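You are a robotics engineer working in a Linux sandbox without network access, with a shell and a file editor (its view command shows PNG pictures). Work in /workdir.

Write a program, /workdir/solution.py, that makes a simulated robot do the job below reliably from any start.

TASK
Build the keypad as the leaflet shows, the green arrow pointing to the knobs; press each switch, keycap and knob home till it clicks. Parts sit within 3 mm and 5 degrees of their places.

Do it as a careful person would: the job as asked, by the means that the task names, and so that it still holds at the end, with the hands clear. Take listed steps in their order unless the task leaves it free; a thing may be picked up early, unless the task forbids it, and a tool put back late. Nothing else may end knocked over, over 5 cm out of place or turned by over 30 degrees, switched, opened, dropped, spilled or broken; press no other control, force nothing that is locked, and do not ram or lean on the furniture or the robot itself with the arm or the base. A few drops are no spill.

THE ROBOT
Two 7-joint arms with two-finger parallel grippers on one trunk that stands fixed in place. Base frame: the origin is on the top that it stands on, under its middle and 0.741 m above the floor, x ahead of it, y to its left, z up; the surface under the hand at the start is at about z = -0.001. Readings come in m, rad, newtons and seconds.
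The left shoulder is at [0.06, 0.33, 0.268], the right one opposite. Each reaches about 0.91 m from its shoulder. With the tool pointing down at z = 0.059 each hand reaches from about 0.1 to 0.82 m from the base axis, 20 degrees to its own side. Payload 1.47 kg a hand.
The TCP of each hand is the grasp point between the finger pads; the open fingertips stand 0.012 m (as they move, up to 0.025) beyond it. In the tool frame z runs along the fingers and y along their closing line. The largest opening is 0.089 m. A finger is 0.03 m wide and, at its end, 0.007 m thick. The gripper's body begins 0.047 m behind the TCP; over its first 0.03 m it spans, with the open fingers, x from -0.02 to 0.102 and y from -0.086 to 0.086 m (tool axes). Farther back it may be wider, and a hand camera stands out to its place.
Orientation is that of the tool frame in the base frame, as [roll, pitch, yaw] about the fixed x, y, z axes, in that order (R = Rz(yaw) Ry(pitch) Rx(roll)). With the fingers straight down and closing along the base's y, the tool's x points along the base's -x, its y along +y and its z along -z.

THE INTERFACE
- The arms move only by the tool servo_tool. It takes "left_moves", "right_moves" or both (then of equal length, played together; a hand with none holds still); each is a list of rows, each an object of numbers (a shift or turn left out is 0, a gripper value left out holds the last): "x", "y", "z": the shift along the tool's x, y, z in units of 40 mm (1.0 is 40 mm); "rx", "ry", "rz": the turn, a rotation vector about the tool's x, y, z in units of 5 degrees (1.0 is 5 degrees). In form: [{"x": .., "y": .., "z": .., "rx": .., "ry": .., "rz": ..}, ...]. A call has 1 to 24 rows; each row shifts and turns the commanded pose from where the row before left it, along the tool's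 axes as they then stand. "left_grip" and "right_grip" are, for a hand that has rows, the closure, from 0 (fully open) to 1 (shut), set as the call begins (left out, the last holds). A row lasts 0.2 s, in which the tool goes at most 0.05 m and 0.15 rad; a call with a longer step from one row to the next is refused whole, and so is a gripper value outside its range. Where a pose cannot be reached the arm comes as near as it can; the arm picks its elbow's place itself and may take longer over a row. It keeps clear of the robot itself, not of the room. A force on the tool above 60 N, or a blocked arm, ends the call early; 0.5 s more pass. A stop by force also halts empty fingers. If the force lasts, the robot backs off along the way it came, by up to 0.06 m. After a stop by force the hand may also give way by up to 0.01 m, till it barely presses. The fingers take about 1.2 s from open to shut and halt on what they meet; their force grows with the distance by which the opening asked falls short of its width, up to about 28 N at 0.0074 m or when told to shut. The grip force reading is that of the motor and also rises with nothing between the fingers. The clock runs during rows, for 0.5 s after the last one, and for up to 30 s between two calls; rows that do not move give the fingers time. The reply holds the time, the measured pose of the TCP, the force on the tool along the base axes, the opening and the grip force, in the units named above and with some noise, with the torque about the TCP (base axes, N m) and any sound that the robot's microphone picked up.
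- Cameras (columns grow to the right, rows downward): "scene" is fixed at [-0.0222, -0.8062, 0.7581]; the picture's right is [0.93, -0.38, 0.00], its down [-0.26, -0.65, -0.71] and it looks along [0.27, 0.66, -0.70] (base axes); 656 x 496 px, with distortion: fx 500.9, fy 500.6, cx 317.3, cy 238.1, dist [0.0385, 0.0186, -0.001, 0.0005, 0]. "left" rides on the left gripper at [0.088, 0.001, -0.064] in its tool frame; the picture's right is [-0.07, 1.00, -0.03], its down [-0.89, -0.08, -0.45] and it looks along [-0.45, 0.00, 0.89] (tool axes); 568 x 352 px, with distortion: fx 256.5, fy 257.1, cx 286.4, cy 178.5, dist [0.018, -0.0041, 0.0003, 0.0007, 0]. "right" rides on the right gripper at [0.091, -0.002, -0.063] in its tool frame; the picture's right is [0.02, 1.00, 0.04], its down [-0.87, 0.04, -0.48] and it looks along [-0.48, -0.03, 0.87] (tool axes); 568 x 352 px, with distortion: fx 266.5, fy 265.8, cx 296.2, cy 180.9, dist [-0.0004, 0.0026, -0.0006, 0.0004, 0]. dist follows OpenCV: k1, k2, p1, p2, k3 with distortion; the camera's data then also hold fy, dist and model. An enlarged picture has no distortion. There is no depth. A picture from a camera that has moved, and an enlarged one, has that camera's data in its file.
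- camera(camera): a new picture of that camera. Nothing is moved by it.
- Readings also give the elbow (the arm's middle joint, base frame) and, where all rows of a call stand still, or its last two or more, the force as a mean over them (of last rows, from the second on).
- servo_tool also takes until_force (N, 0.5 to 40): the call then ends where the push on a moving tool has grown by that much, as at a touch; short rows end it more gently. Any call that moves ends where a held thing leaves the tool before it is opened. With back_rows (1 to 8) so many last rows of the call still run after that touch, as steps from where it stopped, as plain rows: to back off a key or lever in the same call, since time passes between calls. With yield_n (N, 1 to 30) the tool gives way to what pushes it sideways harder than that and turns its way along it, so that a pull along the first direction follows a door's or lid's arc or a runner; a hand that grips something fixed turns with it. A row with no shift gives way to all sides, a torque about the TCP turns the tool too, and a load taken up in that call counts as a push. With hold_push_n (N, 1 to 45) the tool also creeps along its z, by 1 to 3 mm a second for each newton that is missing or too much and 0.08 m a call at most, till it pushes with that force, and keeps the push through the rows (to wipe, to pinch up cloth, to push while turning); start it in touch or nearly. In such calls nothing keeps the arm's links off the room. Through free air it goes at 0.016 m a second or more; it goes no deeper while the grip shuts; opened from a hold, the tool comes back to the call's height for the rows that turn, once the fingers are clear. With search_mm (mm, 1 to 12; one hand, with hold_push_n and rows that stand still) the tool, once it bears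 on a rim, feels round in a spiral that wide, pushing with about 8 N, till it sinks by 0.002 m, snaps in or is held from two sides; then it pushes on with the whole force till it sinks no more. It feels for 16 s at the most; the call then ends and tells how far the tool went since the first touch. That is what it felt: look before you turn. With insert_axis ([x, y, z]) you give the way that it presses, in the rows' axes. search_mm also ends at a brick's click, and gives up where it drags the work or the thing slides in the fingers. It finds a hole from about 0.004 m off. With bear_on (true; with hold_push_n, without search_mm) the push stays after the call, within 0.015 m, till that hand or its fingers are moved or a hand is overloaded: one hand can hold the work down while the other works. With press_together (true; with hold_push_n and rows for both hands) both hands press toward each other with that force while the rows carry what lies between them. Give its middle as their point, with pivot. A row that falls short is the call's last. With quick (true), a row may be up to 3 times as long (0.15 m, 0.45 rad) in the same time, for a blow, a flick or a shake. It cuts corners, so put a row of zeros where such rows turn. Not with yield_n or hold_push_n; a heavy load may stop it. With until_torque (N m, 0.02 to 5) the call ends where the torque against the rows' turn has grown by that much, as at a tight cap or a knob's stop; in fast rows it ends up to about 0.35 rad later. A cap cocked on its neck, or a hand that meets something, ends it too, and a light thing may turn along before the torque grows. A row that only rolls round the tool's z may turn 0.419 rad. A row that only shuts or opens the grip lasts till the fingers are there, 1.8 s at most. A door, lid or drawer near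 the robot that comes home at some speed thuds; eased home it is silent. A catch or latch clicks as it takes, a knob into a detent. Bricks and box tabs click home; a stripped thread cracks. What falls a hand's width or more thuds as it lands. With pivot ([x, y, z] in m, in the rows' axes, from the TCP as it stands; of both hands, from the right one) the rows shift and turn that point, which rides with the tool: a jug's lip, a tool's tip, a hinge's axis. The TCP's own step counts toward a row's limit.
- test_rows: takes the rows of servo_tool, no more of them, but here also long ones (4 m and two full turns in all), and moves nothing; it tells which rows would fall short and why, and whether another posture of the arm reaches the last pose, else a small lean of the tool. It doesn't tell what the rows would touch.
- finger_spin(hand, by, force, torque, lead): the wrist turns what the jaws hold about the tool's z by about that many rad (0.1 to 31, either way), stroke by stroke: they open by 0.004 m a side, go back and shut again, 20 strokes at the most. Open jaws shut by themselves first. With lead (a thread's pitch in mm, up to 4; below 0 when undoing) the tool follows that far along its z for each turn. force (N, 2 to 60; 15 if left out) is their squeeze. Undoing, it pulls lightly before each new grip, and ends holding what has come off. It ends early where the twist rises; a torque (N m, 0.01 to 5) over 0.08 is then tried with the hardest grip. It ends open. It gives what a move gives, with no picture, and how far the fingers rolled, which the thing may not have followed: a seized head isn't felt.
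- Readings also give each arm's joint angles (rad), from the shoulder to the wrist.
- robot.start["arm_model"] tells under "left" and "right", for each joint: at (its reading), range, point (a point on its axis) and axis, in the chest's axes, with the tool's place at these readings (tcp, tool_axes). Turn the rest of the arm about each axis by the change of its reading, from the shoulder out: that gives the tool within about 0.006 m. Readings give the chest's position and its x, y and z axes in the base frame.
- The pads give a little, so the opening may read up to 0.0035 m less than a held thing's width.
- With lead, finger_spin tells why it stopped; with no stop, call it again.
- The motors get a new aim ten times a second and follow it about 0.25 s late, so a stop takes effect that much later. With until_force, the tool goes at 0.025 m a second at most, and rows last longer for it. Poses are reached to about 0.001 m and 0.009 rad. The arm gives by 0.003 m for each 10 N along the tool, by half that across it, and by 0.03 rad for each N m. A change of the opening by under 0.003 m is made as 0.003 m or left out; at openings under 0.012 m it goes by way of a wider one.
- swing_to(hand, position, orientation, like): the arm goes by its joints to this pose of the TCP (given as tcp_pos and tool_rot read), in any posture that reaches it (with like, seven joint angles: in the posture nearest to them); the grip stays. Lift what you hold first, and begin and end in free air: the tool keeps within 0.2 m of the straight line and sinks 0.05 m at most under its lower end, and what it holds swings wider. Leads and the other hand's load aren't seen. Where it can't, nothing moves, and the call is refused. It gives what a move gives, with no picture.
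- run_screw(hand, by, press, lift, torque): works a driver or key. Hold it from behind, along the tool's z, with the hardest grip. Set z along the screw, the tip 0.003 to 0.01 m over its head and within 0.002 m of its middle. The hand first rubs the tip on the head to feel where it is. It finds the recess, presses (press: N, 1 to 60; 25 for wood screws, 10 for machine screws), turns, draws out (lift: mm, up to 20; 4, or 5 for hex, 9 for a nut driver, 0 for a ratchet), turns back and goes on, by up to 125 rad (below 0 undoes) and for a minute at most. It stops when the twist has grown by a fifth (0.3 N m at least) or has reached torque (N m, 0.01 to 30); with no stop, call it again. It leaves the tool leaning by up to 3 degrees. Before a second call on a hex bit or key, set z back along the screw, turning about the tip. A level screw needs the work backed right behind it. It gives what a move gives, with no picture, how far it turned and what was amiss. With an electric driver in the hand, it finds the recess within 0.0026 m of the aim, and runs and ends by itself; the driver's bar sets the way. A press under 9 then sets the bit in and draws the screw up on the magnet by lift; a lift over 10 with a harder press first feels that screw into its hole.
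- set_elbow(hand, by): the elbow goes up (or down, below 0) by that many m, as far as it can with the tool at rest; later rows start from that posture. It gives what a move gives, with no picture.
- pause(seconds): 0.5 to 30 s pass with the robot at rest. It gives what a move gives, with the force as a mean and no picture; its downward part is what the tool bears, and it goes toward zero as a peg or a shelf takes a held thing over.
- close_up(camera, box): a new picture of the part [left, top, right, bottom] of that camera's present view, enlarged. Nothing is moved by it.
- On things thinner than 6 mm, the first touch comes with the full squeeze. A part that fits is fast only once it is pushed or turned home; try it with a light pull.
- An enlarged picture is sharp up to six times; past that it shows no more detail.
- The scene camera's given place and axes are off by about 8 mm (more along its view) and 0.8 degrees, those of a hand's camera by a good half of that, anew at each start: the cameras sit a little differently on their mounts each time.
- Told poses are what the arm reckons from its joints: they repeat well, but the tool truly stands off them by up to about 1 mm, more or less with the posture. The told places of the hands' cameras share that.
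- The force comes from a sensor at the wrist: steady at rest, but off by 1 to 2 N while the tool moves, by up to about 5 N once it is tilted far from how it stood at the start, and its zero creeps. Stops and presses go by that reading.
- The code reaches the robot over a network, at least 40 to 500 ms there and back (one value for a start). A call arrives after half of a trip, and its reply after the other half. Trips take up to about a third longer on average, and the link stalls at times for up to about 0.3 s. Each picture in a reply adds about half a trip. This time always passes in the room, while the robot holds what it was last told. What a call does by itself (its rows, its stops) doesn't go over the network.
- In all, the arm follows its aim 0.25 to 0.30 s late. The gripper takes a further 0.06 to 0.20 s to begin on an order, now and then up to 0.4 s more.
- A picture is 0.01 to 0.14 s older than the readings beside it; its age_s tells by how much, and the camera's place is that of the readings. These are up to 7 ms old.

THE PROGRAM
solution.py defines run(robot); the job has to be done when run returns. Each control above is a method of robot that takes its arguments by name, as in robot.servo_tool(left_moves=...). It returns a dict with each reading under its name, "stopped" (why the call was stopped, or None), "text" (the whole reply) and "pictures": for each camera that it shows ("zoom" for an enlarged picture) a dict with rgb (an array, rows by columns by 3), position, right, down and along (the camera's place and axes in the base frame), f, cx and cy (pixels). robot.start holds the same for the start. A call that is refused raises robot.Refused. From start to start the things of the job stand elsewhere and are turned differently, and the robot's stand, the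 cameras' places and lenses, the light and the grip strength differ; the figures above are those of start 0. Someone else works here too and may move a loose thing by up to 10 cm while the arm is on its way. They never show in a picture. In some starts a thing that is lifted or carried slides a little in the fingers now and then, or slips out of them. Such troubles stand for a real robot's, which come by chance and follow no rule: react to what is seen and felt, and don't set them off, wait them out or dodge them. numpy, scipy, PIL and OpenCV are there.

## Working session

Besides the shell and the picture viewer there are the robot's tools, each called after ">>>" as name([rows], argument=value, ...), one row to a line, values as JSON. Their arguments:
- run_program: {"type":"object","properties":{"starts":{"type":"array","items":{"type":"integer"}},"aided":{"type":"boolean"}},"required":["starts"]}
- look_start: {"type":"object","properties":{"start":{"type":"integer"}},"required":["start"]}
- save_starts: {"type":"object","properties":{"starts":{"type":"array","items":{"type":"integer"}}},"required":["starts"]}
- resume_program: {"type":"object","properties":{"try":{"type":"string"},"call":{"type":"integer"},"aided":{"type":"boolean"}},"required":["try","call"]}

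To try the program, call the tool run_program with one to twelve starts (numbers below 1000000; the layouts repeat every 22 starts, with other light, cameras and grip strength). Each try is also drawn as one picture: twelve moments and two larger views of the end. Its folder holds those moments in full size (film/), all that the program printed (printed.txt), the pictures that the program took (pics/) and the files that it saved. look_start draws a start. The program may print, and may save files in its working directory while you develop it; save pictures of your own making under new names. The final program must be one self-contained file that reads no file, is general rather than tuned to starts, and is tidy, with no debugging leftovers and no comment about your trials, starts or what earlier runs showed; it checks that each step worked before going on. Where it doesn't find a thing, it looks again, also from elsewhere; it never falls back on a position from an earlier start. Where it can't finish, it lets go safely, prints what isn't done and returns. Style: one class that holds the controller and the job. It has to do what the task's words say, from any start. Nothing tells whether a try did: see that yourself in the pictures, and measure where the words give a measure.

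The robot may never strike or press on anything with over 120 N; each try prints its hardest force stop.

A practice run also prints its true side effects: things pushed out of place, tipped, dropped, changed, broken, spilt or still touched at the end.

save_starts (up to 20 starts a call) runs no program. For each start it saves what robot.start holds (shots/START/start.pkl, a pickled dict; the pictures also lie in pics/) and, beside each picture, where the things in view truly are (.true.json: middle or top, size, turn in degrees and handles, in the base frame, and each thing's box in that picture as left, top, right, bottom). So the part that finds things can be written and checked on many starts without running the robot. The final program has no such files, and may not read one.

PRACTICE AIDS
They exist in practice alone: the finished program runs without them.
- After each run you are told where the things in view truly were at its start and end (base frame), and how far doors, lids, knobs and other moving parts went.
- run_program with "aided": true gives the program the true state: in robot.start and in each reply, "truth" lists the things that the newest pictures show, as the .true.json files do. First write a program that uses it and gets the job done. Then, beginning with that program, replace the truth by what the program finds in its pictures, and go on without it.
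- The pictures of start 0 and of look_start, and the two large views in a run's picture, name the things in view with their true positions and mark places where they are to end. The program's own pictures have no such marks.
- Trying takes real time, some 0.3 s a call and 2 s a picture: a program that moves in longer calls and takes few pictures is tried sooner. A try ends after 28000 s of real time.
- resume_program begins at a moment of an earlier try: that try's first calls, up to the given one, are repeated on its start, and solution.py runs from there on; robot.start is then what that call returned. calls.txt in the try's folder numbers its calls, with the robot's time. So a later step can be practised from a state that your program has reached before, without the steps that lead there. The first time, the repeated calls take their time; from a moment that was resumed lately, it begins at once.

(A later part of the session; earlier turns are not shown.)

```bash
cd /workdir && ls && ls src dev && ls -d runs/* tries/* 2>/dev/null | tail -12; cat dev/sum.py; cat dev/l.sh; cat dev/b.sh
```

```text
dev
old
pics
runs
shots
solution.py
src
start0
view
dev:
arm_old.py
b.sh
ba0.py
base.py
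bound.pkl
cal009.pkl
cap.py
caps0.npy
caps1.npy
coll.py
coll2.py
collect.py
ed.py
full.py
ik.pkl
l.sh
leaflets.pkl
lg.sh
lib.py
like.pkl
lint.py
mont.py
phys.py
roam.py
sab.py
sab2.py
sabfull.py
spy.py
stick.py
sum.py
sum.sh
t1.py
t_cal.py
t_case.py
t_coll.py
t_coll2.py
t_drop.py
t_fail.py
t_fit.py
t_fit2.py
t_hand.py
t_id.py
t_ik.py
t_ik2.py
t_lens.py
t_like.py
t_look.py
t_plan.py
t_post.py
t_seat.py
t_shape.py
t_sim.py

src:
a_head.py
b_leaflet.py
c_shapes.py
d_find.py
e_arm.py
f_ctrl.py
g_job.py
runs/030_start4409
runs/030_start4410
runs/031_start4401
runs/031_start4407
runs/032_start27
runs/032_start28
runs/032_start30
runs/032_start309
runs/032_start310
runs/032_start315
runs/032_start38
runs/032_start65
import sys,glob,re,itertools
for d in sorted(glob.glob('/workdir/runs/%s*'%sys.argv[1])):
    L=[l.split('|')[0].rstrip() for l in open(d+'/log.txt')]; c=lambda k:sum(k in l for l in L)
    print('==',d.split('/')[-1],'DONE' if 'DONE' in L else 'FAIL '+[l for l in L if l][-1][:90],'clicks',c('snap'),'search',c('SANK')+c('SEARCHED'),'top',c('PRESS TOP'),'tilted',sum(bool(re.search(r'PRESS True . \w+ t-?\d\d',l)) for l in L),'unreach',c('travel FAILED'),'thud',c('thud'))
    out=[]; n=0
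    for l in L:
        m=re.match(r'\d+',l); n=m.group() if m else n
        if re.search('SETBACK|PRESS False|REFUSED|passed its limit|stopped in|out of reach|thud|SWERVE|DRAG|leant',l) and 'SETBACK travel' not in l and 'ELBOW' not in l:
            l=re.sub(r'\(the readings are.*|the force on the tool passed its|SETBACK \w+ |  # push_home |F [-\d. ]+(?=g)|; the commanded.*','',l); out.append((re.sub(r'^\d+ ','',l)[:170],n))
    for k,g in list(itertools.groupby(out,key=lambda o:o[0]))and itertools.islice(itertools.groupby(out,key=lambda o:o[0]),int(sys.argv[2]) if len(sys.argv)>2 else 12): print('  ',','.join(str(x[1]) for x in g),k)
#!/bin/bash
# usage: l.sh run from_call to_call [width]
awk -v a=$2 -v b=$3 '{if($1+0>0)n=$1+0} n>=a&&n<=b' /workdir/runs/$1/log.txt | cut -d'|' -f1 | grep -v "^[0-9]* pic " | sed 's/ hand would fall short: row [0-9, ]*//; s/ (1 is at the shoulder)//' | cut -c1-${4:-140}
#!/bin/bash
cd /workdir && cat src/*.py dev/spy.py dev/${1:-full}.py > solution.py && python -c "import ast;ast.parse(open('solution.py').read())" && date
```

```bash
cd /workdir && cat src/g_job.py
```

```text
    # ------------------------------------------------------------ the case

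    def plate_height(self):
        return self.table + CASE_HEIGHT * self.scale

    def case_block(self):
        return body("case", self.case.place, self.case.axes, self.scale)

    def off_case(self, spots, margin):
        return (abs(on_body(self.case, spots)[:, :2]) > CASE_HALF + margin).any(1)

    def bodies_near(self, spot, radius):
        """The loose and the fitted parts round a spot."""
        return [thing for thing in self.parts + assembly(self.case, self.stacks)
                if thing.shape.solids and norm(thing.place - spot) < radius]

    def spot_case(self, view, span=8 * MM):
        """The case in this view, or None. It takes less to believe that it has stayed than that it has moved."""
        rough = view.camera not in self.calibrations
        if self.case:
            place = lifted(self.case.place, self.plate_height())
            guess = body("plate", place, turn("z", yaw_of(self.case)), self.scale)
            case = fit_case(view, guess, self.stacks, span, rough)
            if case.seen >= 3 and case.likeness > (0.45 if case_shift(guess, case) < 2 * MM else 0.6):
                self.case = case
                return case
        case = find_case(view, self.plate_height(), self.scale, self.stacks, rough)
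        if case.likeness < 0.68 or case.seen < 5 or self.sight(view, in_room(case, lifted(SEATS, 0))).sum() < 3:
            return None
        self.case = case
        return case

    def seek_case(self, first_views=()):
        views = itertools.chain(first_views, self.survey(focus=self.case and self.case.place), self.survey())
        if not any(self.spot_case(view) for view in views):
            raise LookupError("the case is nowhere to be seen")

    def confirm_case(self, hand):
        """Finds the case anew from where the hand is, and breaks off the step if it has moved."""
        before = self.case
        found = self.spot_case(self.look_past(hand))
        if not found or case_shift(before, found) > 12 * MM:
            self.rise(hand)
            if not found:
                self.seek_case()
            raise RuntimeError("the case has moved")

    def sight_case(self, hand):
        """Looks at the empty sockets from all the sides that the hand can reach, high and low by turns."""
        sightings = []
        bearing = np.arctan2(*(self.case.place - SHOULDER[hand])[1::-1])
        rolls = np.radians([-150, -90, -30, 30, 90, 150]) * (-1 if wrap(self.pose(hand)[3] - bearing) > 0 else 1)
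        for yaw in bearing + rolls:
            height, back = ((0.075, 0.03), (0.14, 0.0))[len(sightings) % 3 == 1]
            middle = in_room(self.case, lifted(SOCKETS.mean(0), 0)) - back * heading(yaw)
            poses = np.array([pose_at(middle + side * heading(yaw + np.pi / 2), self.table + height + lift, yaw)
                              for lift in (0, 0.05) for side in (0, -0.04, 0.04)])
            if not self.travel(hand, poses[np.argmin(self.pose_costs(hand, poses) + 0.1 * np.arange(6))], opening=0.0):
                continue
            view, before = self.look(hand), self.case
            case = self.spot_case(view, 20 * MM)
            if not case:
                self.seek_case()
            if not case or sightings and norm((case.place - before.place)[:2]) > 30 * MM:
                raise RuntimeError("the case is not where it was")
            holes = [seated(case, seat, "hole") for seat in range(len(SOCKETS))]
            sightings.append((case, match_edges(view, holes, 0.7 * MM, 1.5 * MM)))
        if not sightings:
            self.seek_case()
        if len(sightings) < 3:
            raise RuntimeError(f"the {hand} hand can't get round the case")
        return sightings

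    def touch_plate(self, hand):
        """The height at which the hand's shut fingers meet the plate, or else the one that the other hand has felt."""
        case = self.case
        spots = list(itertools.product((0.035, 0.0, -0.05), np.arange(8) * np.pi / 4))
        poses = np.array([pose_at(in_room(case, (x, 0, 0)), case.place[2], yaw_of(case) + yaw) for x, yaw in spots])
        near_sockets = np.array([abs(np.sin(yaw)) * (x < 0.03) for x, yaw in spots])
        for pose in self.best_first(hand, poses, near_sockets)[:8]:
            if self.travel(hand, self.above(pose), pose, opening=0.0):
                self.confirm_case(hand)
                self.move(hand, raised(pose, 0.02))
                if not self.feel(hand, raised(pose, -0.016), slow=0.036, pace=0.8 * MM):
                    raise RuntimeError(f"the {hand} hand did not touch the plate")
                height = self.pose(hand)[2]
                self.rise(hand)
                self.confirm_case(hand)
                return height
        if not self.calibrations:
            raise RuntimeError(f"the {hand} hand can't reach the plate")
        return self.plate_height()

    def calibrate(self, hand):
        """Measures the hand's camera, the size of the keypad and the table's height on the empty case."""
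        sightings = self.sight_case(hand)
        mount, case, disagreement = fit_mount(sightings)
        if disagreement > 0.6 * MM:
            raise RuntimeError("the views of the case disagree")
        self.mount[hand], self.case = mount, case
        height = self.touch_plate(hand)
        self.calibrations[hand] = Item(sightings=sightings, height=height, scale=case.scale)
        self.scale = np.mean([one.scale for one in self.calibrations.values()])
        self.table = np.mean([one.height for one in self.calibrations.values()]) - CASE_HEIGHT * self.scale
        for camera, one in self.calibrations.items():
            self.mount[camera], self.case, _ = fit_mount(one.sightings, one.height, self.scale)

    # ------------------------------------------------------------ the loose parts

    def missing(self):
        """The kinds of the parts that are neither fitted nor known to lie somewhere."""
        known = [part.kind for part in self.parts + list(filter(None, self.held.values()))]
        return Counter(NEEDED) - Counter(known + [kind for stack in self.stacks for kind in stack])

    def spots_on_table(self, view):
        """Pairs of (place, how far off it may be) where the view shows something small on the table."""
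        spots = small_things(view, self.table + 8 * MM)
        if self.trace is None:
            beside = self.off_case(spots, 8 * MM) & ~hidden(view.position, spots, [self.case_block()])
            apart = 20 * MM
        else:
            beside, apart = self.off_case(spots, -5 * MM), 6 * MM
        for spot in spots[beside]:
            if all(norm(spot - middle_of(part)) > apart for part in self.parts):
                yield lifted(spot, self.table), 18 * MM

    def spots_on_case(self):
        """Pairs of (place, how far off it may be) that cover where a part may have fallen on the case."""
        for seat, stack in enumerate(self.stacks):
            fitting = {"hole": ["switch"], "shaft": ["knob"], "switch": COLOURS}.get(stack[-1], [])
            for kind in set(fitting) & set(self.missing()):
                home = seated(self.case, seat, kind).place
                if norm((home - self.trace)[:2]) < 0.04:
                    yield home + MM * UP, 2 * MM
        for tile in itertools.product((-0.052, 0, 0.052), (-0.024, 0.024), [0]):
            yield in_room(self.case, tile), 28 * MM

    def part_at(self, view, spot, span):
        """The missing part that an enlarged view shows near a spot, or None.

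        It takes more to believe in a fallen part, or in one where the fingers have reached in vain.
        """
        known = self.bodies_near(spot, span + 0.04)
        on_table = spot[2] < self.table + MM
        view.blinds = view.told.blinds + known + ([moved(self.case_block(), -0.2 * MM * UP)] if on_table else [])
        part = identify(view, self.missing(), spot, self.scale, span, thorough=self.vain_searches > 0)
        if on_table and self.trace is not None:
            ray = view.position - spot - 8 * MM * UP
            on_tray = identify(view, self.missing(), spot + ray / ray[2] * TRAY_HEIGHT * self.scale, self.scale, span)
            if on_tray.likeness > part.likeness + (0.15 if on_tray.tip and not part.tip else 0.05):
                part = on_tray
        offsets = [(thing.kind, middle_of(thing) - middle_of(part)) for thing in known if thing.kind != "shaft"]
        along = unit(middle_of(part) - view.position)
        apart = all(norm(np.cross(offset, along) if kind == part.kind else offset) > 9 * MM for kind, offset in offsets)
        doubts = bool(part.tip) + min(count_near(self.letdowns, foot_of(part)), 3) - self.vain_searches
        believed = part.likeness > 0.64 + 0.05 * max(doubts, 0) and share_shown(view, part) > 0.6
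        return part if believed and apart else None

    def take_stock(self, view, spots, dismissed):
        """Adds the parts that the view shows at these spots. Spots that show none are added to dismissed."""
        zoom = None
        for spot, span in spots:
            middle = spot + 8 * MM * UP
            if not self.missing() or not self.sight(view, middle[None])[0] or count_near(dismissed, spot) > 2:
                continue
            if not zoom or not in_picture(zoom, project(zoom, middle + lifted(SQUARE, 0) * max(span, 18 * MM))).all():
                zoom = self.look(view.camera, middle, span + 0.018)
            part = self.part_at(zoom, spot, span)
            if part:
                self.parts.append(part)
            else:
                dismissed.append(spot)

    def note_bare_spots(self, view):
        """Keeps in mind where, among the parts, the view shows room to put one down."""
        spots = lifted([thing.place + 0.05 * heading(angle) for thing in self.parts + [self.case]
                        for angle in self.random.uniform(0, 2 * np.pi, 4)], self.table)
        spots = spots[self.sight(view, spots)]
        if len(spots):
            self.bare_spots += list(spots[is_bare(view, spots)])

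    def seek_parts(self):
        """Looks for the missing parts, first of all near the trace: the place where one was last known to be."""
        views = self.survey(self.calibrations, self.trace)
        if self.trace is not None:
            nearest = min(self.calibrations, key=lambda hand: norm(self.pose(hand)[:3] - self.trace))
            views = itertools.chain([self.look(nearest)], views)
        dismissed = []
        for view in views:
            self.take_stock(view, self.spots_on_table(view), dismissed)
            if self.trace is not None:
                self.take_stock(view, self.spots_on_case(), dismissed)
            self.note_bare_spots(view)
            if not self.missing():
                self.trace = None
                return
        self.vain_searches += 1
        if self.vain_searches > 3:
            raise LookupError("nowhere to be seen: " + ", ".join(self.missing().elements()))

    # ------------------------------------------------------------ choosing how to hold a part

    def opening_for(self, kind, margin):
        return GRIP_WIDTH[kind] * self.scale + 2 * margin

    def crowding(self, poses, part, things):
        """A cost for each pose at which the fingers come near one of these bodies, open or on the part."""
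        things = [thing for thing in things if thing is not part]
        wide, close = (finger_room(poses, self.opening_for(part.kind, margin), things) for margin in (4 * MM, -MM))
        return np.where(wide < 0, np.inf, np.maximum(3 * MM - wide, 0) / MM) + 3 * (close < 0)

    def grasps(self, part):
        """Poses at which the fingers can take a standing part, each with a cost for being tilted or off its middle."""
        for yaw in np.arange(0, 6.2, max(symmetry(part.kind, 180), np.pi / 8)):
            for tilt, ahead, cost in GRASPS:
                # A fingertip whose lower corner lies beside the part can reach farther down.
                slope = np.radians(abs(tilt))
                beside = max(FINGER_HALF * np.cos(slope) - (np.sign(tilt) * ahead + 7) * MM, 0)
                height = max(GRIP_HEIGHT[part.kind] * self.scale - beside * np.tan(slope), 1.5 * MM)
                yield low_pose(part.place + height * UP, yaw_of(part) + yaw, tilt, ahead), cost

    def righting_grasps(self, part):
        """Poses at which the fingers can take a fallen part, with their costs.

        A tilted hand can right it; a straight one can only carry it to where there is more room.
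        """
        ground = self.table if self.off_case(middle_of(part)[None], 0)[0] else self.plate_height()
        levels = max(foot_of(part)[2], ground) + np.array([1.5, 4.5, 7.5]) * MM
        for quarter, (rank, level) in itertools.product(range(4), enumerate(levels)):
            ways = [(0, 0, 5.0), (0, 7, 6.0), (0, -7, 6.0)]
            if part.tip > (50 if quarter == 0 else 160):
                ways += [(-25, 0, 0.0), (-14, 0, 0.8), (-25, -6, 1.5)]
            if part.tip > (50 if quarter == 2 else 160):
                ways += [(55, 10, 2.0)]
            yaw = yaw_of(part) + quarter * np.pi / 2
            aslant = 1 - abs(heading(yaw + np.pi / 2) @ part.axes).max()
            for tilt, ahead, cost in ways:
                yield low_pose(lifted(middle_of(part), level), yaw, tilt, ahead), cost + 2 * rank + 20 * aslant

    @staticmethod
    def gripped(part, tcp, axes):
        """How a part sits in the tool once the fingers have centred and squared it.

        A fallen part is reckoned to be tipped by just as much as this grasp can make good.
        """
        yaw, tilt = pose_of(tcp, axes)[3:]
        spin = turn("z", wrap(yaw - yaw_of(part), np.pi / 2))
        if part.tip:
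            spin = turn("z", yaw) @ turn("y", -np.sign(round(tilt, 1)) * RIGHTING) @ part.axes.T
        middle = middle_of(part)
        return held_by(moved(part, axes[:, 1] * ((tcp - middle) @ axes[:, 1]), spin, middle), tcp, axes)

    def seat_poses(self, held, seat):
        """The poses that bring a held part home at a seat, each with a cost for the room that the fingers have."""
        home = seated(self.case, seat, held.kind)
        turns = np.arange(0, 6.2, max(symmetry(held.kind), np.pi / 6))
        poses = poses_for(held, home.place, yaw_of(home) + turns)
        neighbours = [seated(self.case, k, stack[-1]) for k, stack in enumerate(self.stacks) if k != seat]
        return poses, np.where(abs(poses[:, 4]) < MOST_TILT, self.crowding(poses, held, neighbours), np.inf)

    def pick_options(self, parts, seat=None):
        """Triples of (hand, part, grasp), best first. It counts against a grasp if it won't do at the seat."""
        options = []
        for part in parts:
            poses, costs = map(np.array, zip(*(self.righting_grasps if part.tip else self.grasps)(part)))
            costs += self.crowding(poses, part, self.bodies_near(part.place, 0.07) + [self.case_block()])
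            costs += np.minimum(0.08 * snagged(poses, self.opening_for(part.kind, 4 * MM), self.snags), 8)
< truncated lines 269-361 >
...       return
            self.letdowns.append(foot_of(part))
            self.set_opening(hand, max(self.opening_for(part.kind, 4 * MM), self.gap(hand) + 5 * MM))
        else:
            self.blockages.append(foot_of(part))
            view.blinds = view.blinds + [seen]
            self.snags = np.vstack([self.snags, edges_near(view, lifted(pose, lowest_of(self.pose(hand))))])
        raise RuntimeError(f"the {part.kind} could not be taken where it was seen")

    def carried(self, hand):
        tcp, axes = self.frame(hand)
        return moved(self.held[hand], tcp, axes, np.zeros(3))

    def look_past(self, hand):
        """A view of the room in which the held part counts as a blind."""
        view = self.look(hand)
        if self.held[hand]:
            view.blinds = view.blinds + [self.carried(hand)]
        return view

    def check_hold(self, hand):
        """Looks how the part sits in the fingers. Returns whether it was made out."""
        part = self.carried(hand)
        view = self.look(hand, middle_of(part), 0.02)
        seen = find_held(view, part, self.frame(hand)[1])
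        if seen.likeness < 0.5:
            return False
        if seen.axes[:, 2] @ part.axes[:, 2] > np.cos(np.radians(3)):
            # The picture tells a small change of range or pitch less surely than the grasp did.
            slide, ray = middle_of(seen) - middle_of(part), unit(middle_of(part) - view.position)
            doubt = 0.75 if norm(np.cross(slide, ray)) < 1.2 * MM else 0.0
            seen = moved(part, slide - doubt * ray * (slide @ ray))
        self.held[hand] = held_by(seen, *self.frame(hand))
        return True

    def let_go(self, hand):
        self.held[hand] = None
        self.set_opening(hand, self.gap(hand) + 6 * MM)
        self.rise(hand)

    def put_down(self, hand):
        """Stands the held part on a bare spot where it is easy to take again, square to the case if it can."""
        held = self.held[hand]
        spots = lifted(self.bare_spots[-300:], self.table)
        free = self.off_case(spots, 0.04)
        for part in self.parts:
            free &= norm(spots - part.place) > 0.042
        turns = np.tile(np.arange(4) * np.pi / 2, len(spots))
        poses = poses_for(held, np.repeat(spots, 4, 0), yaw_of(self.case) + turns)
        poses[:, 2] = np.maximum(poses[:, 2], self.table + FINGER_HALF * abs(np.sin(poses[:, 4])))
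        handy = sum(np.minimum(self.pose_costs(one, poses * (1, 1, 1, 1, 0)), 1).reshape(-1, 4).mean(1)
                    for one in self.calibrations)
        for pose in self.best_first(hand, poses, np.repeat(np.where(free, handy, np.inf), 4) + 0.5 * (turns > 0))[:10]:
            lookout = self.above(np.r_[pose[:4], min(pose[4], np.radians(20))])
            if not self.travel(hand, lookout, self.above(pose), pose):
                continue
            if is_bare(self.look_past(hand), lifted(pose, self.table)[None])[0]:
                self.move(hand, self.above(pose))
                self.feel(hand, raised(pose, -8 * MM), slow=16 * MM)
                if self.pose(hand)[2] < pose[2] + 8 * MM:
                    self.shift(hand, MM * UP)
                    self.trace = pose[:3]
                    return self.let_go(hand)
                self.rise(hand)
            self.failed_poses[hand].append(pose)
        raise RuntimeError(f"there is no room to put the {held.kind} down")

    # ------------------------------------------------------------ fitting

    def line_up(self, hand, seat):
        """Brings the held part to just above its seat, by sight of both. Returns whether it got there."""
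        for _ in range(4):
            if not self.check_hold(hand):
                return False
            self.confirm_case(hand)
            poses, _ = self.seat_poses(self.held[hand], seat)
            home = poses[np.argmin(abs(wrap(poses[:, 3] - self.pose(hand)[3])))]
            if abs(home[4] - self.pose(hand)[4]) > np.radians(12):
                return False
            entry = top_of(seated(self.case, seat, self.stacks[seat][-1]))
            ready = raised(home, (entry - seated(self.case, seat, self.held[hand].kind).place)[2] + 2.5 * MM)
            if norm(ready[:3] - self.pose(hand)[:3]) < 2.5 * MM:
                self.settle(hand, ready, (0.45 * MM, 0.45 * MM, 2 * MM))
                return True
            self.feel(hand, ready, slow=3 * MM)
        return False

    def press(self, hand, most):
        """Pushes down harder step by step till something clicks, the hand slips or the push is at its most.

        Then eases off. Returns the last push.
        """
        clicks, unloaded, start = self.clicks, self.force(hand), self.pose(hand)[:3]
        # An arm that pushes down spreads away from its shoulder, which would drag the case along.
        lean = 0.2 * unit(lifted(SHOULDER[hand] - start, 0))
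        load, pushed = np.zeros(3), np.zeros(3)
        for _ in range(10):
            if self.clicks > clicks or load[2] > most or self.pose(hand)[2] < start[2] - 2.5 * MM:
                break
            step = MM * (lean - UP) + lifted(load * ARM_GIVE, 0) / 2
            self.shift(hand, step, 3)
            load, pushed = self.force(hand) - unloaded, pushed + 3 * step
        if norm(load) > 5:
            self.shift(hand, 0.3 * (self.pose(hand)[:3] - start - pushed), 3)
        return load[2]

    def way_to_go(self, hand, seat):
        """How far the held part is above its home."""
        part = self.carried(hand)
        return (part.place - seated(self.case, seat, part.kind).place)[2]

    def push_home(self, hand, seat):
        """Sinks the lined-up part, feels for the way in if need be, and presses it. Returns whether it went in."""
        clicks, unloaded = self.clicks, self.force(hand)
        self.shift(hand, -2 * MM * UP, int(self.way_to_go(hand, seat) / (2 * MM)) + 3, until_force=4.0)
        if self.clicks == clicks and self.way_to_go(hand, seat) > ENTERED:
            self.servo(hand, [{}] * 6, hold_push_n=12, search_mm=2, insert_axis=(-UP @ self.frame(hand)[1]).tolist())
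            self.shift(hand, (self.force(hand) - unloaded) * ARM_GIVE)
        way_to_go = self.way_to_go(hand, seat)
        if self.clicks == clicks and way_to_go < ENTERED + 2 * MM:
            self.press(hand, 18)
        return self.clicks > clicks or way_to_go < ENTERED

    def draw_out(self, hand, ready, unloaded):
        """Lifts a part that didn't go in to the ready pose, rocking it if it is jammed. Returns whether it came free.

        A part that would take the case along is set back, to be pressed from above.
        """
        jammed = self.pose(hand)
        for sway in np.radians([0, 2, 4, 6]):
            rocking = [ready + (0, 0, 3 * MM, *sway * corner) for corner in SQUARE if sway]
            self.move(hand, *rocking, ready, step=3 * MM)
            if self.force(hand)[2] > unloaded[2] - 1.5:
                return True
        self.move(hand, jammed, step=3 * MM)
        return False

    def insert(self, hand, seat):
        """Carries the held part to its seat and sets it in. Returns whether it went in."""
        poses, crowding = self.seat_poses(self.held[hand], seat)
        if not any(self.travel(hand, self.above(pose), pose) for pose in self.best_first(hand, poses, crowding)[:3]):
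            return False
        for _ in range(3):
            if not self.line_up(hand, seat):
                break
            ready, unloaded = self.pose(hand), self.force(hand)
            if self.push_home(hand, seat):
                return True
            if not self.draw_out(hand, np.r_[self.pose(hand)[:2], ready[2:]], unloaded):
                return True
        self.rise(hand)
        return False

    def sits_in(self, part, seat):
        """Whether a loose part stands in this seat the right way round, so that a press would send it home."""
        home = seated(self.case, seat, part.kind)
        twist = wrap(yaw_of(part) - yaw_of(home), symmetry(part.kind))
        return (norm(part.place - home.place) < 3 * MM and part.axes[2, 2] > np.cos(np.radians(10))
                and abs(twist) < np.radians(8))

    def press_top(self, part, seat):
        """Presses with shut fingers on a part that stands in its seat, till it clicks."""
        top = top_of(part)
        poses = np.array([low_pose(top, yaw, tilt, np.sign(tilt) * 14)
                          for yaw in yaw_of(self.case) + np.arange(8) * np.pi / 4 for tilt in (0, 20, -20)])
        hand, k = self.hover_at_best(poses, 4 * abs(poses[:, 4]))
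        self.lose_track(part)
        self.confirm_case(hand)
        home = seated(self.case, seat, part.kind)
        view = self.look(hand, middle_of(home), 0.022)
        seen = find_part(view, part.kind, home.place + MM * UP, self.scale, 4 * MM, GLARE)
        if seen.likeness < 0.55 or not self.sits_in(seen, seat):
            raise RuntimeError(f"the {part.kind} does not stand in its seat")
        pose = poses[k] + (*(top_of(home) - top), 0, 0)
        clicks = self.clicks
        touched = self.feel(hand, raised(pose, -4 * MM), slow=9 * MM)
        proud = self.pose(hand)[2] - pose[2] if touched else np.inf
        push = self.press(hand, 46) if self.clicks == clicks and proud < 4 * MM else 0.0
        self.rise(hand)
        # A part that is down and bears the hardest push has clicked before.
        if self.clicks == clicks and (push < 35 or proud > 1.2 * MM):
            raise RuntimeError(f"the {part.kind} did not click")
        self.trace = None

    def busy_hand(self):
        return next((hand for hand in HANDS if self.held[hand]), None)

    def candidates(self, kind):
        """The loose parts of a kind. One that has fallen on the case is taken first."""
        parts = [part for part in self.parts if part.kind == kind]
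        return [part for part in parts if part.place[2] > self.table + 0.01] or parts

    def tidy_up(self):
        """Finds the parts whose places aren't known and stands up those that have fallen over."""
        for _ in range(6):
            hand = self.busy_hand()
            if hand and not self.held[hand].tip:
                return
            if not hand:
                while self.missing():
                    self.seek_parts()
                fallen = [part for part in self.parts if part.tip]
                if not fallen:
                    return
                hand = self.fetch(fallen)
            self.put_down(hand)
        raise RuntimeError("a part will not stand up")

    def fit(self, seat, kind):
        """Gets a part of this kind into the seat and presses it till it clicks."""
        self.tidy_up()
        standing = next((part for part in self.parts if part.kind == kind and self.sits_in(part, seat)), None)
        if not standing:
            hand = self.busy_hand() or self.fetch(self.candidates(kind), seat)
            clicks = self.clicks
            if not self.insert(hand, seat):
                self.failed_seats[hand, seat] += 1
                self.put_down(hand)
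                raise RuntimeError(f"the {kind} did not go in")
            if self.clicks == clicks:
                standing = seated(self.case, seat, kind)
                self.parts.append(standing)
            else:
                self.stacks[seat].append(kind)
            self.let_go(hand)
        if standing:
            self.press_top(standing, seat)
            self.stacks[seat].append(kind)

    # ------------------------------------------------------------ the job

    def persist(self, step, *arguments, tries=16):
        """Tries a step till it works, each time with the hands up from the work."""
        for remaining in reversed(range(tries)):
            try:
                for hand in HANDS:
                    self.get_clear(hand)
                return step(*arguments)
            except (RuntimeError, self.robot.Refused):
                if not remaining:
                    raise

    def steps(self):
        """Pairs of (seat, kind of part) in the leaflet's order."""
        return [*enumerate(["switch"] * len(SOCKETS)), *enumerate(self.colours or ["keycap"] * len(SOCKETS)),
                *enumerate(["knob"] * len(SHAFTS), len(SOCKETS))]

    def build(self):
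        self.read_leaflet()
        self.persist(self.seek_case, [self.first_views[hand] for hand in HANDS], tries=3)
        for hand in sorted(HANDS, key=lambda hand: norm(SHOULDER[hand] - self.case.place)) * 4:
            if hand not in self.calibrations:
                with contextlib.suppress(RuntimeError, self.robot.Refused):
                    self.persist(self.calibrate, hand, tries=1)
        if not self.calibrations:
            raise RuntimeError("neither hand could measure the case")
        for seat, kind in self.steps():
            self.persist(lambda: kind in self.stacks[seat] or self.fit(seat, kind))

    def inspect(self):
        """Looks at the finished keypad till each cap and knob has been seen in its seat, the right way round."""
        doubtful = {seat: stack[-1] for seat, stack in enumerate(self.stacks)}
        for view in itertools.islice(self.survey(self.calibrations, self.case.place), 3):
            for seat, kind in list(doubtful.items()) if self.spot_case(view) else []:
                home = seated(self.case, seat, kind)
                seen = find_part(self.look(view.camera, middle_of(home)), kind, home.place, self.scale, 3 * MM, GLARE)
                if seen.likeness > 0.5 and self.sits_in(seen, seat):
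                    del doubtful[seat]
            if not doubtful:
                return
        raise RuntimeError("not seen in their seats: " + ", ".join(doubtful.values()))

    def withdraw(self, hand):
        """Sets down what the hand still holds and lifts it clear of the work."""
        with contextlib.suppress(RuntimeError, self.robot.Refused):
            if self.held[hand]:
                self.persist(self.put_down, hand, tries=1)
        with contextlib.suppress(RuntimeError, self.robot.Refused):
            if self.held[hand]:
                self.feel(hand, raised(self.pose(hand), self.table - self.pose(hand)[2]), slow=0.08)
                self.let_go(hand)
            self.get_clear(hand)
            if self.walls and self.pose(hand)[2] < self.table + 0.15:
                self.travel(hand, pose_at(self.pose(hand), self.table + 0.18, self.pose(hand)[3]))

    def work(self):
        try:
            self.build()
            self.persist(self.inspect, tries=2)
        except (RuntimeError, LookupError, self.robot.Refused) as trouble:
            undone = [f"{kind} in seat {seat + 1}" for seat, kind in self.steps() if kind not in self.stacks[seat]]
            print(f"Stopped: {trouble}. Not fitted: {', '.join(undone) or 'nothing'}.")
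        else:
            print("The keypad is built.")
        for hand in HANDS:
            self.withdraw(hand)


def run(robot):
    KeypadJob(robot).work()
```

```bash
cd /workdir && python dev/sum.py 032 30 | cut -c1-200; sed -n 265,365p src/g_job.py
```

```text
== 032_start27 DONE clicks 16 search 1 top 3 tilted 1 unreach 0 thud 0
   148 dropped
   172 DRAG switch [145.3 -98.8 0.6] yaw -73.9 tip 103
   176 the switch was hemmed in
   278 dropped
   385 the switch does not lie as it was seen
   436 the switch could not be taken where it was seen
   510 dropped
   540 the green did not go in
   670,755 dropped
   758 DRAG knob [284.2 -156.5 2.3] yaw -159.8 tip 90
   762 the knob was hemmed in
== 032_start28 DONE clicks 16 search 3 top 3 tilted 1 unreach 0 thud 0
   109 dropped
   154 DRAG switch [291.0 199.5 8.5] yaw 43.5 tip 103
   158 the switch was hemmed in
   263   # move SWERVE left 129 -2.15 -0.21 3.24 2.1 -0.21 1.14 2.75 -1.11 -0.55 2.09 2.02 0.29 1.15 2.34
   308   # move SWERVE left 43 -1.29 0.44 1.84 2.58 -0.62 0.79 2.58 -1.43 0.31 1.98 2.59 -0.43 0.72 2.45
   397 dropped
   410 DRAG switch [404.5 162.5 -0.6] yaw 42.3
   417 the switch was hemmed in
   433 DRAG switch [420.2 183.8 -0.6] yaw 39.7
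   439 the switch was hemmed in
   455 DRAG switch [418.0 187.2 8.5] yaw 128.3 tip 103
   462 the switch was hemmed in
   480 DRAG switch [400.1 191.5 13.1] yaw 63.2 tip 139
   484 the switch was hemmed in
   588   # move SWERVE right 47 -0.1 -0.52 1.04 2.73 0.63 0.8 2.04 0.11 -0.4 0.81 2.74 0.43 0.73 2.19
   616 dropped
   626 the black does not lie as it was seen
   746 dropped
   770 the purple did not go in
   825,835,845 the red could not be taken where it was seen
   849 DRAG red [309.2 232.4 -0.6] yaw 73.8
   853 the red was hemmed in
   861,869,878 the red could not be taken where it was seen
   882 DRAG red [281.1 220.2 -0.6] yaw 75.0
   886 the red was hemmed in
   962 dropped
== 032_start30 FAIL GAVE UP clicks 7 search 0 top 0 tilted 0 unreach 0 thud 0
   118,288,331 dropped
   333 DRAG purple [372.6 -31.4 9.6] yaw -3.4 tip 180
   339 the purple was hemmed in
   357,375,626 the purple does not lie as it was seen
   691 DRAG purple [318.7 -93.9 10.2] yaw 35.4 tip 140
   694 the purple was hemmed in
   714,760,993,1013,1030 the purple does not lie as it was seen
   1203 DRAG purple [371.2 -32.5 2.2] yaw -86.0 tip 105
   1206 the purple was hemmed in
   1216,1233,1313,1350 the purple does not lie as it was seen
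== 032_start309 FAIL GAVE UP clicks 6 search 1 top 0 tilted 1 unreach 5 thud 0
   132,253 dropped
   258 DRAG switch [175.3 211.1 0.1] yaw 135.8 tip 103
   264 the switch was hemmed in
   365 DRAG switch [107.0 268.9 -9.0] yaw 73.1
   365 a part is out of reach
   857 pick/feel r t1452 [101.7 249.8 18.6 -107.2 -30.0] g22.1 right hand out of reach, approached as far as the arm can: row 15 (row 15: the arm would meet the robot's body; sh
   857 the right hand was short of its aim
   868 DRAG switch [105.9 271.8 -12.8] yaw -15.9 tip 2
   868 a part is out of reach
   877 pick/feel r t1493 [99.9 246.0 24.8 -106.7 -30.1] g22.1 right hand out of reach, approached as far as the arm can: row 14 (row 14: the arm would meet the robot's body; sho
   877 the right hand was short of its aim
   1212 pick/feel r t2190 [102.1 249.2 19.9 -106.9 -30.1] g22.1 right hand out of reach, approached as far as the arm can: row 15 (row 15: the arm would meet the robot's body; sh
   1212 the right hand was short of its aim
   1228 DRAG switch [106.8 268.9 -9.0] yaw 73.3
   1228 a part is out of reach
   1230 DRAG switch [106.9 268.9 -9.0] yaw 73.0
   1230 a part is out of reach
   1234 DRAG switch [106.8 268.9 -9.0] yaw 74.0
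   1234 a part is out of reach
   1245 pick/feel r t2258 [100.8 247.0 24.0 -106.7 -30.2] g22.1 right hand out of reach, approached as far as the arm can: row 14 (row 14: the arm would meet the robot's body; sh
   1245 the right hand was short of its aim
   1264 pick/feel r t2297 [99.8 245.8 25.2 -107.0 -30.0] g22.1 right hand out of reach, approached as far as the arm can: row 13 (row 13: the arm would meet the robot's body; sho
   1264 the right hand was short of its aim
   1282 pick/feel r t2335 [100.1 246.5 24.9 -107.2 -29.8] g22.1 right hand out of reach, approached as far as the arm can: row 14 (row 14: the arm would meet the robot's body; sh
   1282 the right hand was short of its aim
   1300 pick/feel r t2372 [102.0 250.4 18.3 -107.2 -30.1] g22.1 right hand out of reach, approached as far as the arm can: row 16 (row 16: the arm would meet the robot's body; sh
   1300 the right hand was short of its aim
   1318 pick/feel r t2410 [101.0 246.8 22.9 -107.1 -29.8] g22.1 right hand out of reach, approached as far as the arm can: row 14 (row 14: the arm would meet the robot's body; sh
   1318 the right hand was short of its aim
== 032_start310 DONE clicks 16 search 3 top 5 tilted 1 unreach 2 thud 0
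   231 dropped
   298 the switch could not be taken where it was seen
   328 line_up/feel r t530 [141.1 56.8 33.8 -10.2 -0.2] g0.0 stopped in row 9 (right hand): the held thing left the tool
   328 a part slipped out of the right hand
   381 dropped
   616,619 the switch does not lie as it was seen
   703,848,926 dropped
   1163 the knob does not lie as it was seen
   1163 DRAG knob [120.6 76.6 33.2] yaw -13.4 tip 92
   1169 the knob was hemmed in
   1180 DRAG knob [121.0 90.6 38.8] yaw 7.7 tip 180
   1186 the knob was hemmed in
   1196 DRAG knob [122.5 90.8 38.8] yaw 6.4 tip 180
   1202 the knob was hemmed in
   1211 DRAG knob [123.3 91.1 38.8] yaw 9.2 tip 180
   1217 the knob was hemmed in
   1227 DRAG knob [122.8 90.9 38.8] yaw 1.0 tip 180
   1233 the knob was hemmed in
   1242 DRAG knob [122.7 91.1 38.8] yaw -2.9 tip 180
   1248 the knob was hemmed in
   1258 DRAG knob [122.4 91.4 38.8] yaw 10.1 tip 180
   1264 the knob was hemmed in
   1274 DRAG knob [121.8 91.4 38.8] yaw -0.2 tip 180
   1280 the knob was hemmed in
   1289 DRAG knob [120.7 91.6 38.8] yaw 9.7 tip 180
   1295 the knob was hemmed in
   1305 DRAG knob [120.0 92.0 38.8] yaw 10.5 tip 180
   1311 the knob was hemmed in
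   1330 put_down/travel r t1915 [489.1 -58.4 81.1 42.3 -1.5] g0.0 stopped in row 6 (right hand): the held thing left the tool
   1330 a part slipped out of the right hand
== 032_start315 DONE clicks 16 search 1 top 5 tilted 4 unreach 14 thud 0
   177,316 dropped
   460 pick/rise r t677 [270.7 45.0 67.5 68.4 0.0] g0.0 stopped in row 5 (right hand): the held thing left the tool
   460 a part slipped out of the right hand
   510,621 dropped
   638,655,667 the red could not be taken where it was seen
   687 DRAG red [138.8 -12.8 18.9] yaw 59.2
   691 the red was hemmed in
   720 the red did not go in
   768 dropped
   786 the knob could not be taken where it was seen
   823 insert/travel l t1152 [286.7 -87.9 72.8 -103.7 -12.5] g0.0 stopped in row 8 (left hand): the held thing left the tool
   823 a part slipped out of the left hand
   1072 the knob does not lie as it was seen
== 032_start38 DONE clicks 16 search 1 top 6 tilted 3 unreach 0 thud 0
   99 dropped
   119 the switch could not be taken where it was seen
   325,550,622 dropped
   717 the red could not be taken where it was seen
   760 dropped
== 032_start65 DONE clicks 16 search 3 top 7 tilted 1 unreach 1 thud 0
   104 dropped
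   113,118,123,128 the switch does not lie as it was seen
   136 the switch could not be taken where it was seen
   312,470,604 dropped
   612 the red could not be taken where it was seen
   779 dropped
        for part in parts:
            poses, costs = map(np.array, zip(*(self.righting_grasps if part.tip else self.grasps)(part)))
            costs += self.crowding(poses, part, self.bodies_near(part.place, 0.07) + [self.case_block()])
            costs += np.minimum(0.08 * snagged(poses, self.opening_for(part.kind, 4 * MM), self.snags), 8)
            ends = [self.seat_poses(self.gripped(part, *frame), seat)
                    for frame in zip(*tool_frames(poses)) if seat is not None]
            for hand in self.calibrations:
                total = costs + self.effort(hand, poses)
                if ends:
                    seat_poses, seat_costs = map(np.concatenate, zip(*ends))
                    at_seat = (self.pose_costs(hand, seat_poses) + seat_costs).reshape(len(poses), -1).min(1)
                    total += np.minimum(at_seat, 2.5) + 2 * self.failed_seats[hand, seat]
                options += [(cost, hand, part, pose) for cost, pose in zip(total, poses) if np.isfinite(cost)]
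        return [option[1:] for option in sorted(options, key=lambda option: option[0])]

    # ------------------------------------------------------------ picking and putting down

    def fetch(self, parts, seat=None):
        """Picks up one of these parts. Returns the hand that holds it.

        A part that no grasp suits, or beside which the fingers keep meeting something, is first drawn into the open.
        """
        free = [part for part in parts if count_near(self.blockages, foot_of(part)) % 4 < 3]
        for hand, part, pose in self.pick_options(free, seat)[:12]:
            if self.travel(hand, self.above(pose), pose, opening=self.opening_for(part.kind, 4 * MM)):
                self.pick(hand, part, pose)
                return hand
        self.drag_clear(parts[0])
        raise RuntimeError(f"the {parts[0].kind} was hemmed in")

    def hover_at_best(self, poses, costs, *sequels):
        """Takes the better placed hand, shut, to above the best of these poses. Returns it and the pose's index.

        Each sequel lists, for every pose, one more that has to be in reach after it.
        """
        totals = {(hand, k): total for hand in self.calibrations
                  for k, total in enumerate(self.effort(hand, poses) + costs) if np.isfinite(total)}
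        for hand, k in sorted(totals, key=totals.get)[:10]:
            if self.travel(hand, self.above(poses[k]), poses[k], *(sequel[k] for sequel in sequels), opening=0.0):
                return hand, k
        raise RuntimeError("a part is out of reach")

    def drag_clear(self, part):
        """Draws a part out into the open with the shut fingers resting on its top."""
        others = [thing for thing in self.bodies_near(part.place, 0.1) + [self.case_block()] if thing is not part]
        poses, pulls, costs = [], [], []
        for way in np.arange(16) * np.pi / 8:
            track = middle_of(part) + np.linspace(0.005, 0.03, 4)[:, None] * heading(way)
            room = np.min([gaps_to(others, track), cdist(track, self.snags).min(1, initial=1.0),
                           leaflet_gap(self.leaflet, track) / 2, rods_gap(track) / 3], axis=0)
            for yaw, tilt in itertools.product(way + np.arange(4) * np.pi / 2, (15, -15, -32, 50)):
                poses.append(low_pose(crest_of(part), yaw, tilt, np.sign(tilt) * 15 * np.cos(np.radians(tilt))))
                pulls.append((*0.03 * heading(way), 0, 0))
                costs.append(150 * np.maximum(0.04 - room, 0).mean())
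        poses = np.array(poses)
        costs += 5.0 * (finger_room(poses, 0.0, others) < 0) + 2 * abs(poses[:, 4])
        ends = poses + pulls
        self.lose_track(part)
        self.letdowns.append(foot_of(part))
        self.blockages.append(foot_of(part))
        hand, k = self.hover_at_best(poses, costs, ends, [self.above(end) for end in ends])
        self.parts = [known for known in self.parts if norm(known.place - part.place) > 0.035]
        if self.feel(hand, raised(poses[k], -4 * MM), slow=9 * MM):
            pressing = raised(self.pose(hand), -1.5 * MM)
            self.move(hand, pressing, pressing + pulls[k], step=4 * MM)

    def lose_track(self, part):
        self.parts = [known for known in self.parts if known is not part]
        self.trace = part.place

    def pick(self, hand, part, pose):
        """Takes the part, over which the hand hovers, with the fingertips at this pose."""
        view = self.look(hand, middle_of(part), 0.022)
        seen = identify(view, [part.kind], foot_of(part), self.scale, 8 * MM, GLARE, thorough=part.tip > 0)
        twist = wrap(yaw_of(seen) - yaw_of(part), symmetry(part.kind, part.tip))
        self.lose_track(part)
        changed = abs(seen.tip - part.tip) > 30 or abs(twist) > np.radians(30)
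        if seen.likeness < 0.75:
            self.letdowns.append(foot_of(part))
        elif changed:
            self.parts.append(seen)
        if seen.likeness < 0.55 or changed:
            raise RuntimeError(f"the {part.kind} does not lie as it was seen")
        pose = pose + (*(foot_of(seen) - foot_of(part)), twist, 0)
        self.failed_poses[hand].append(pose)
        touched = self.feel(hand, pose, slow=3 * MM)
        if self.pose(hand)[2] < pose[2] + 2.5 * MM:
            pose[2] = self.pose(hand)[2] + MM if touched else pose[2]
            self.settle(hand, pose, (1.5 * MM, 1.5 * MM, 0.6 * MM))
            self.set_opening(hand, 0.0)
            if abs(self.gap(hand) - self.opening_for(part.kind, 0)) < (6 * MM if part.tip else 2.5 * MM):
                self.held[hand] = self.gripped(seen, *self.frame(hand))
                self.trace, self.vain_searches = None, 0
                self.bare_spots.append(seen.place)
                self.rise(hand)
                self.failed_poses[hand].pop()
                return
            self.letdowns.append(foot_of(part))
            self.set_opening(hand, max(self.opening_for(part.kind, 4 * MM), self.gap(hand) + 5 * MM))
        else:
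            self.blockages.append(foot_of(part))
```

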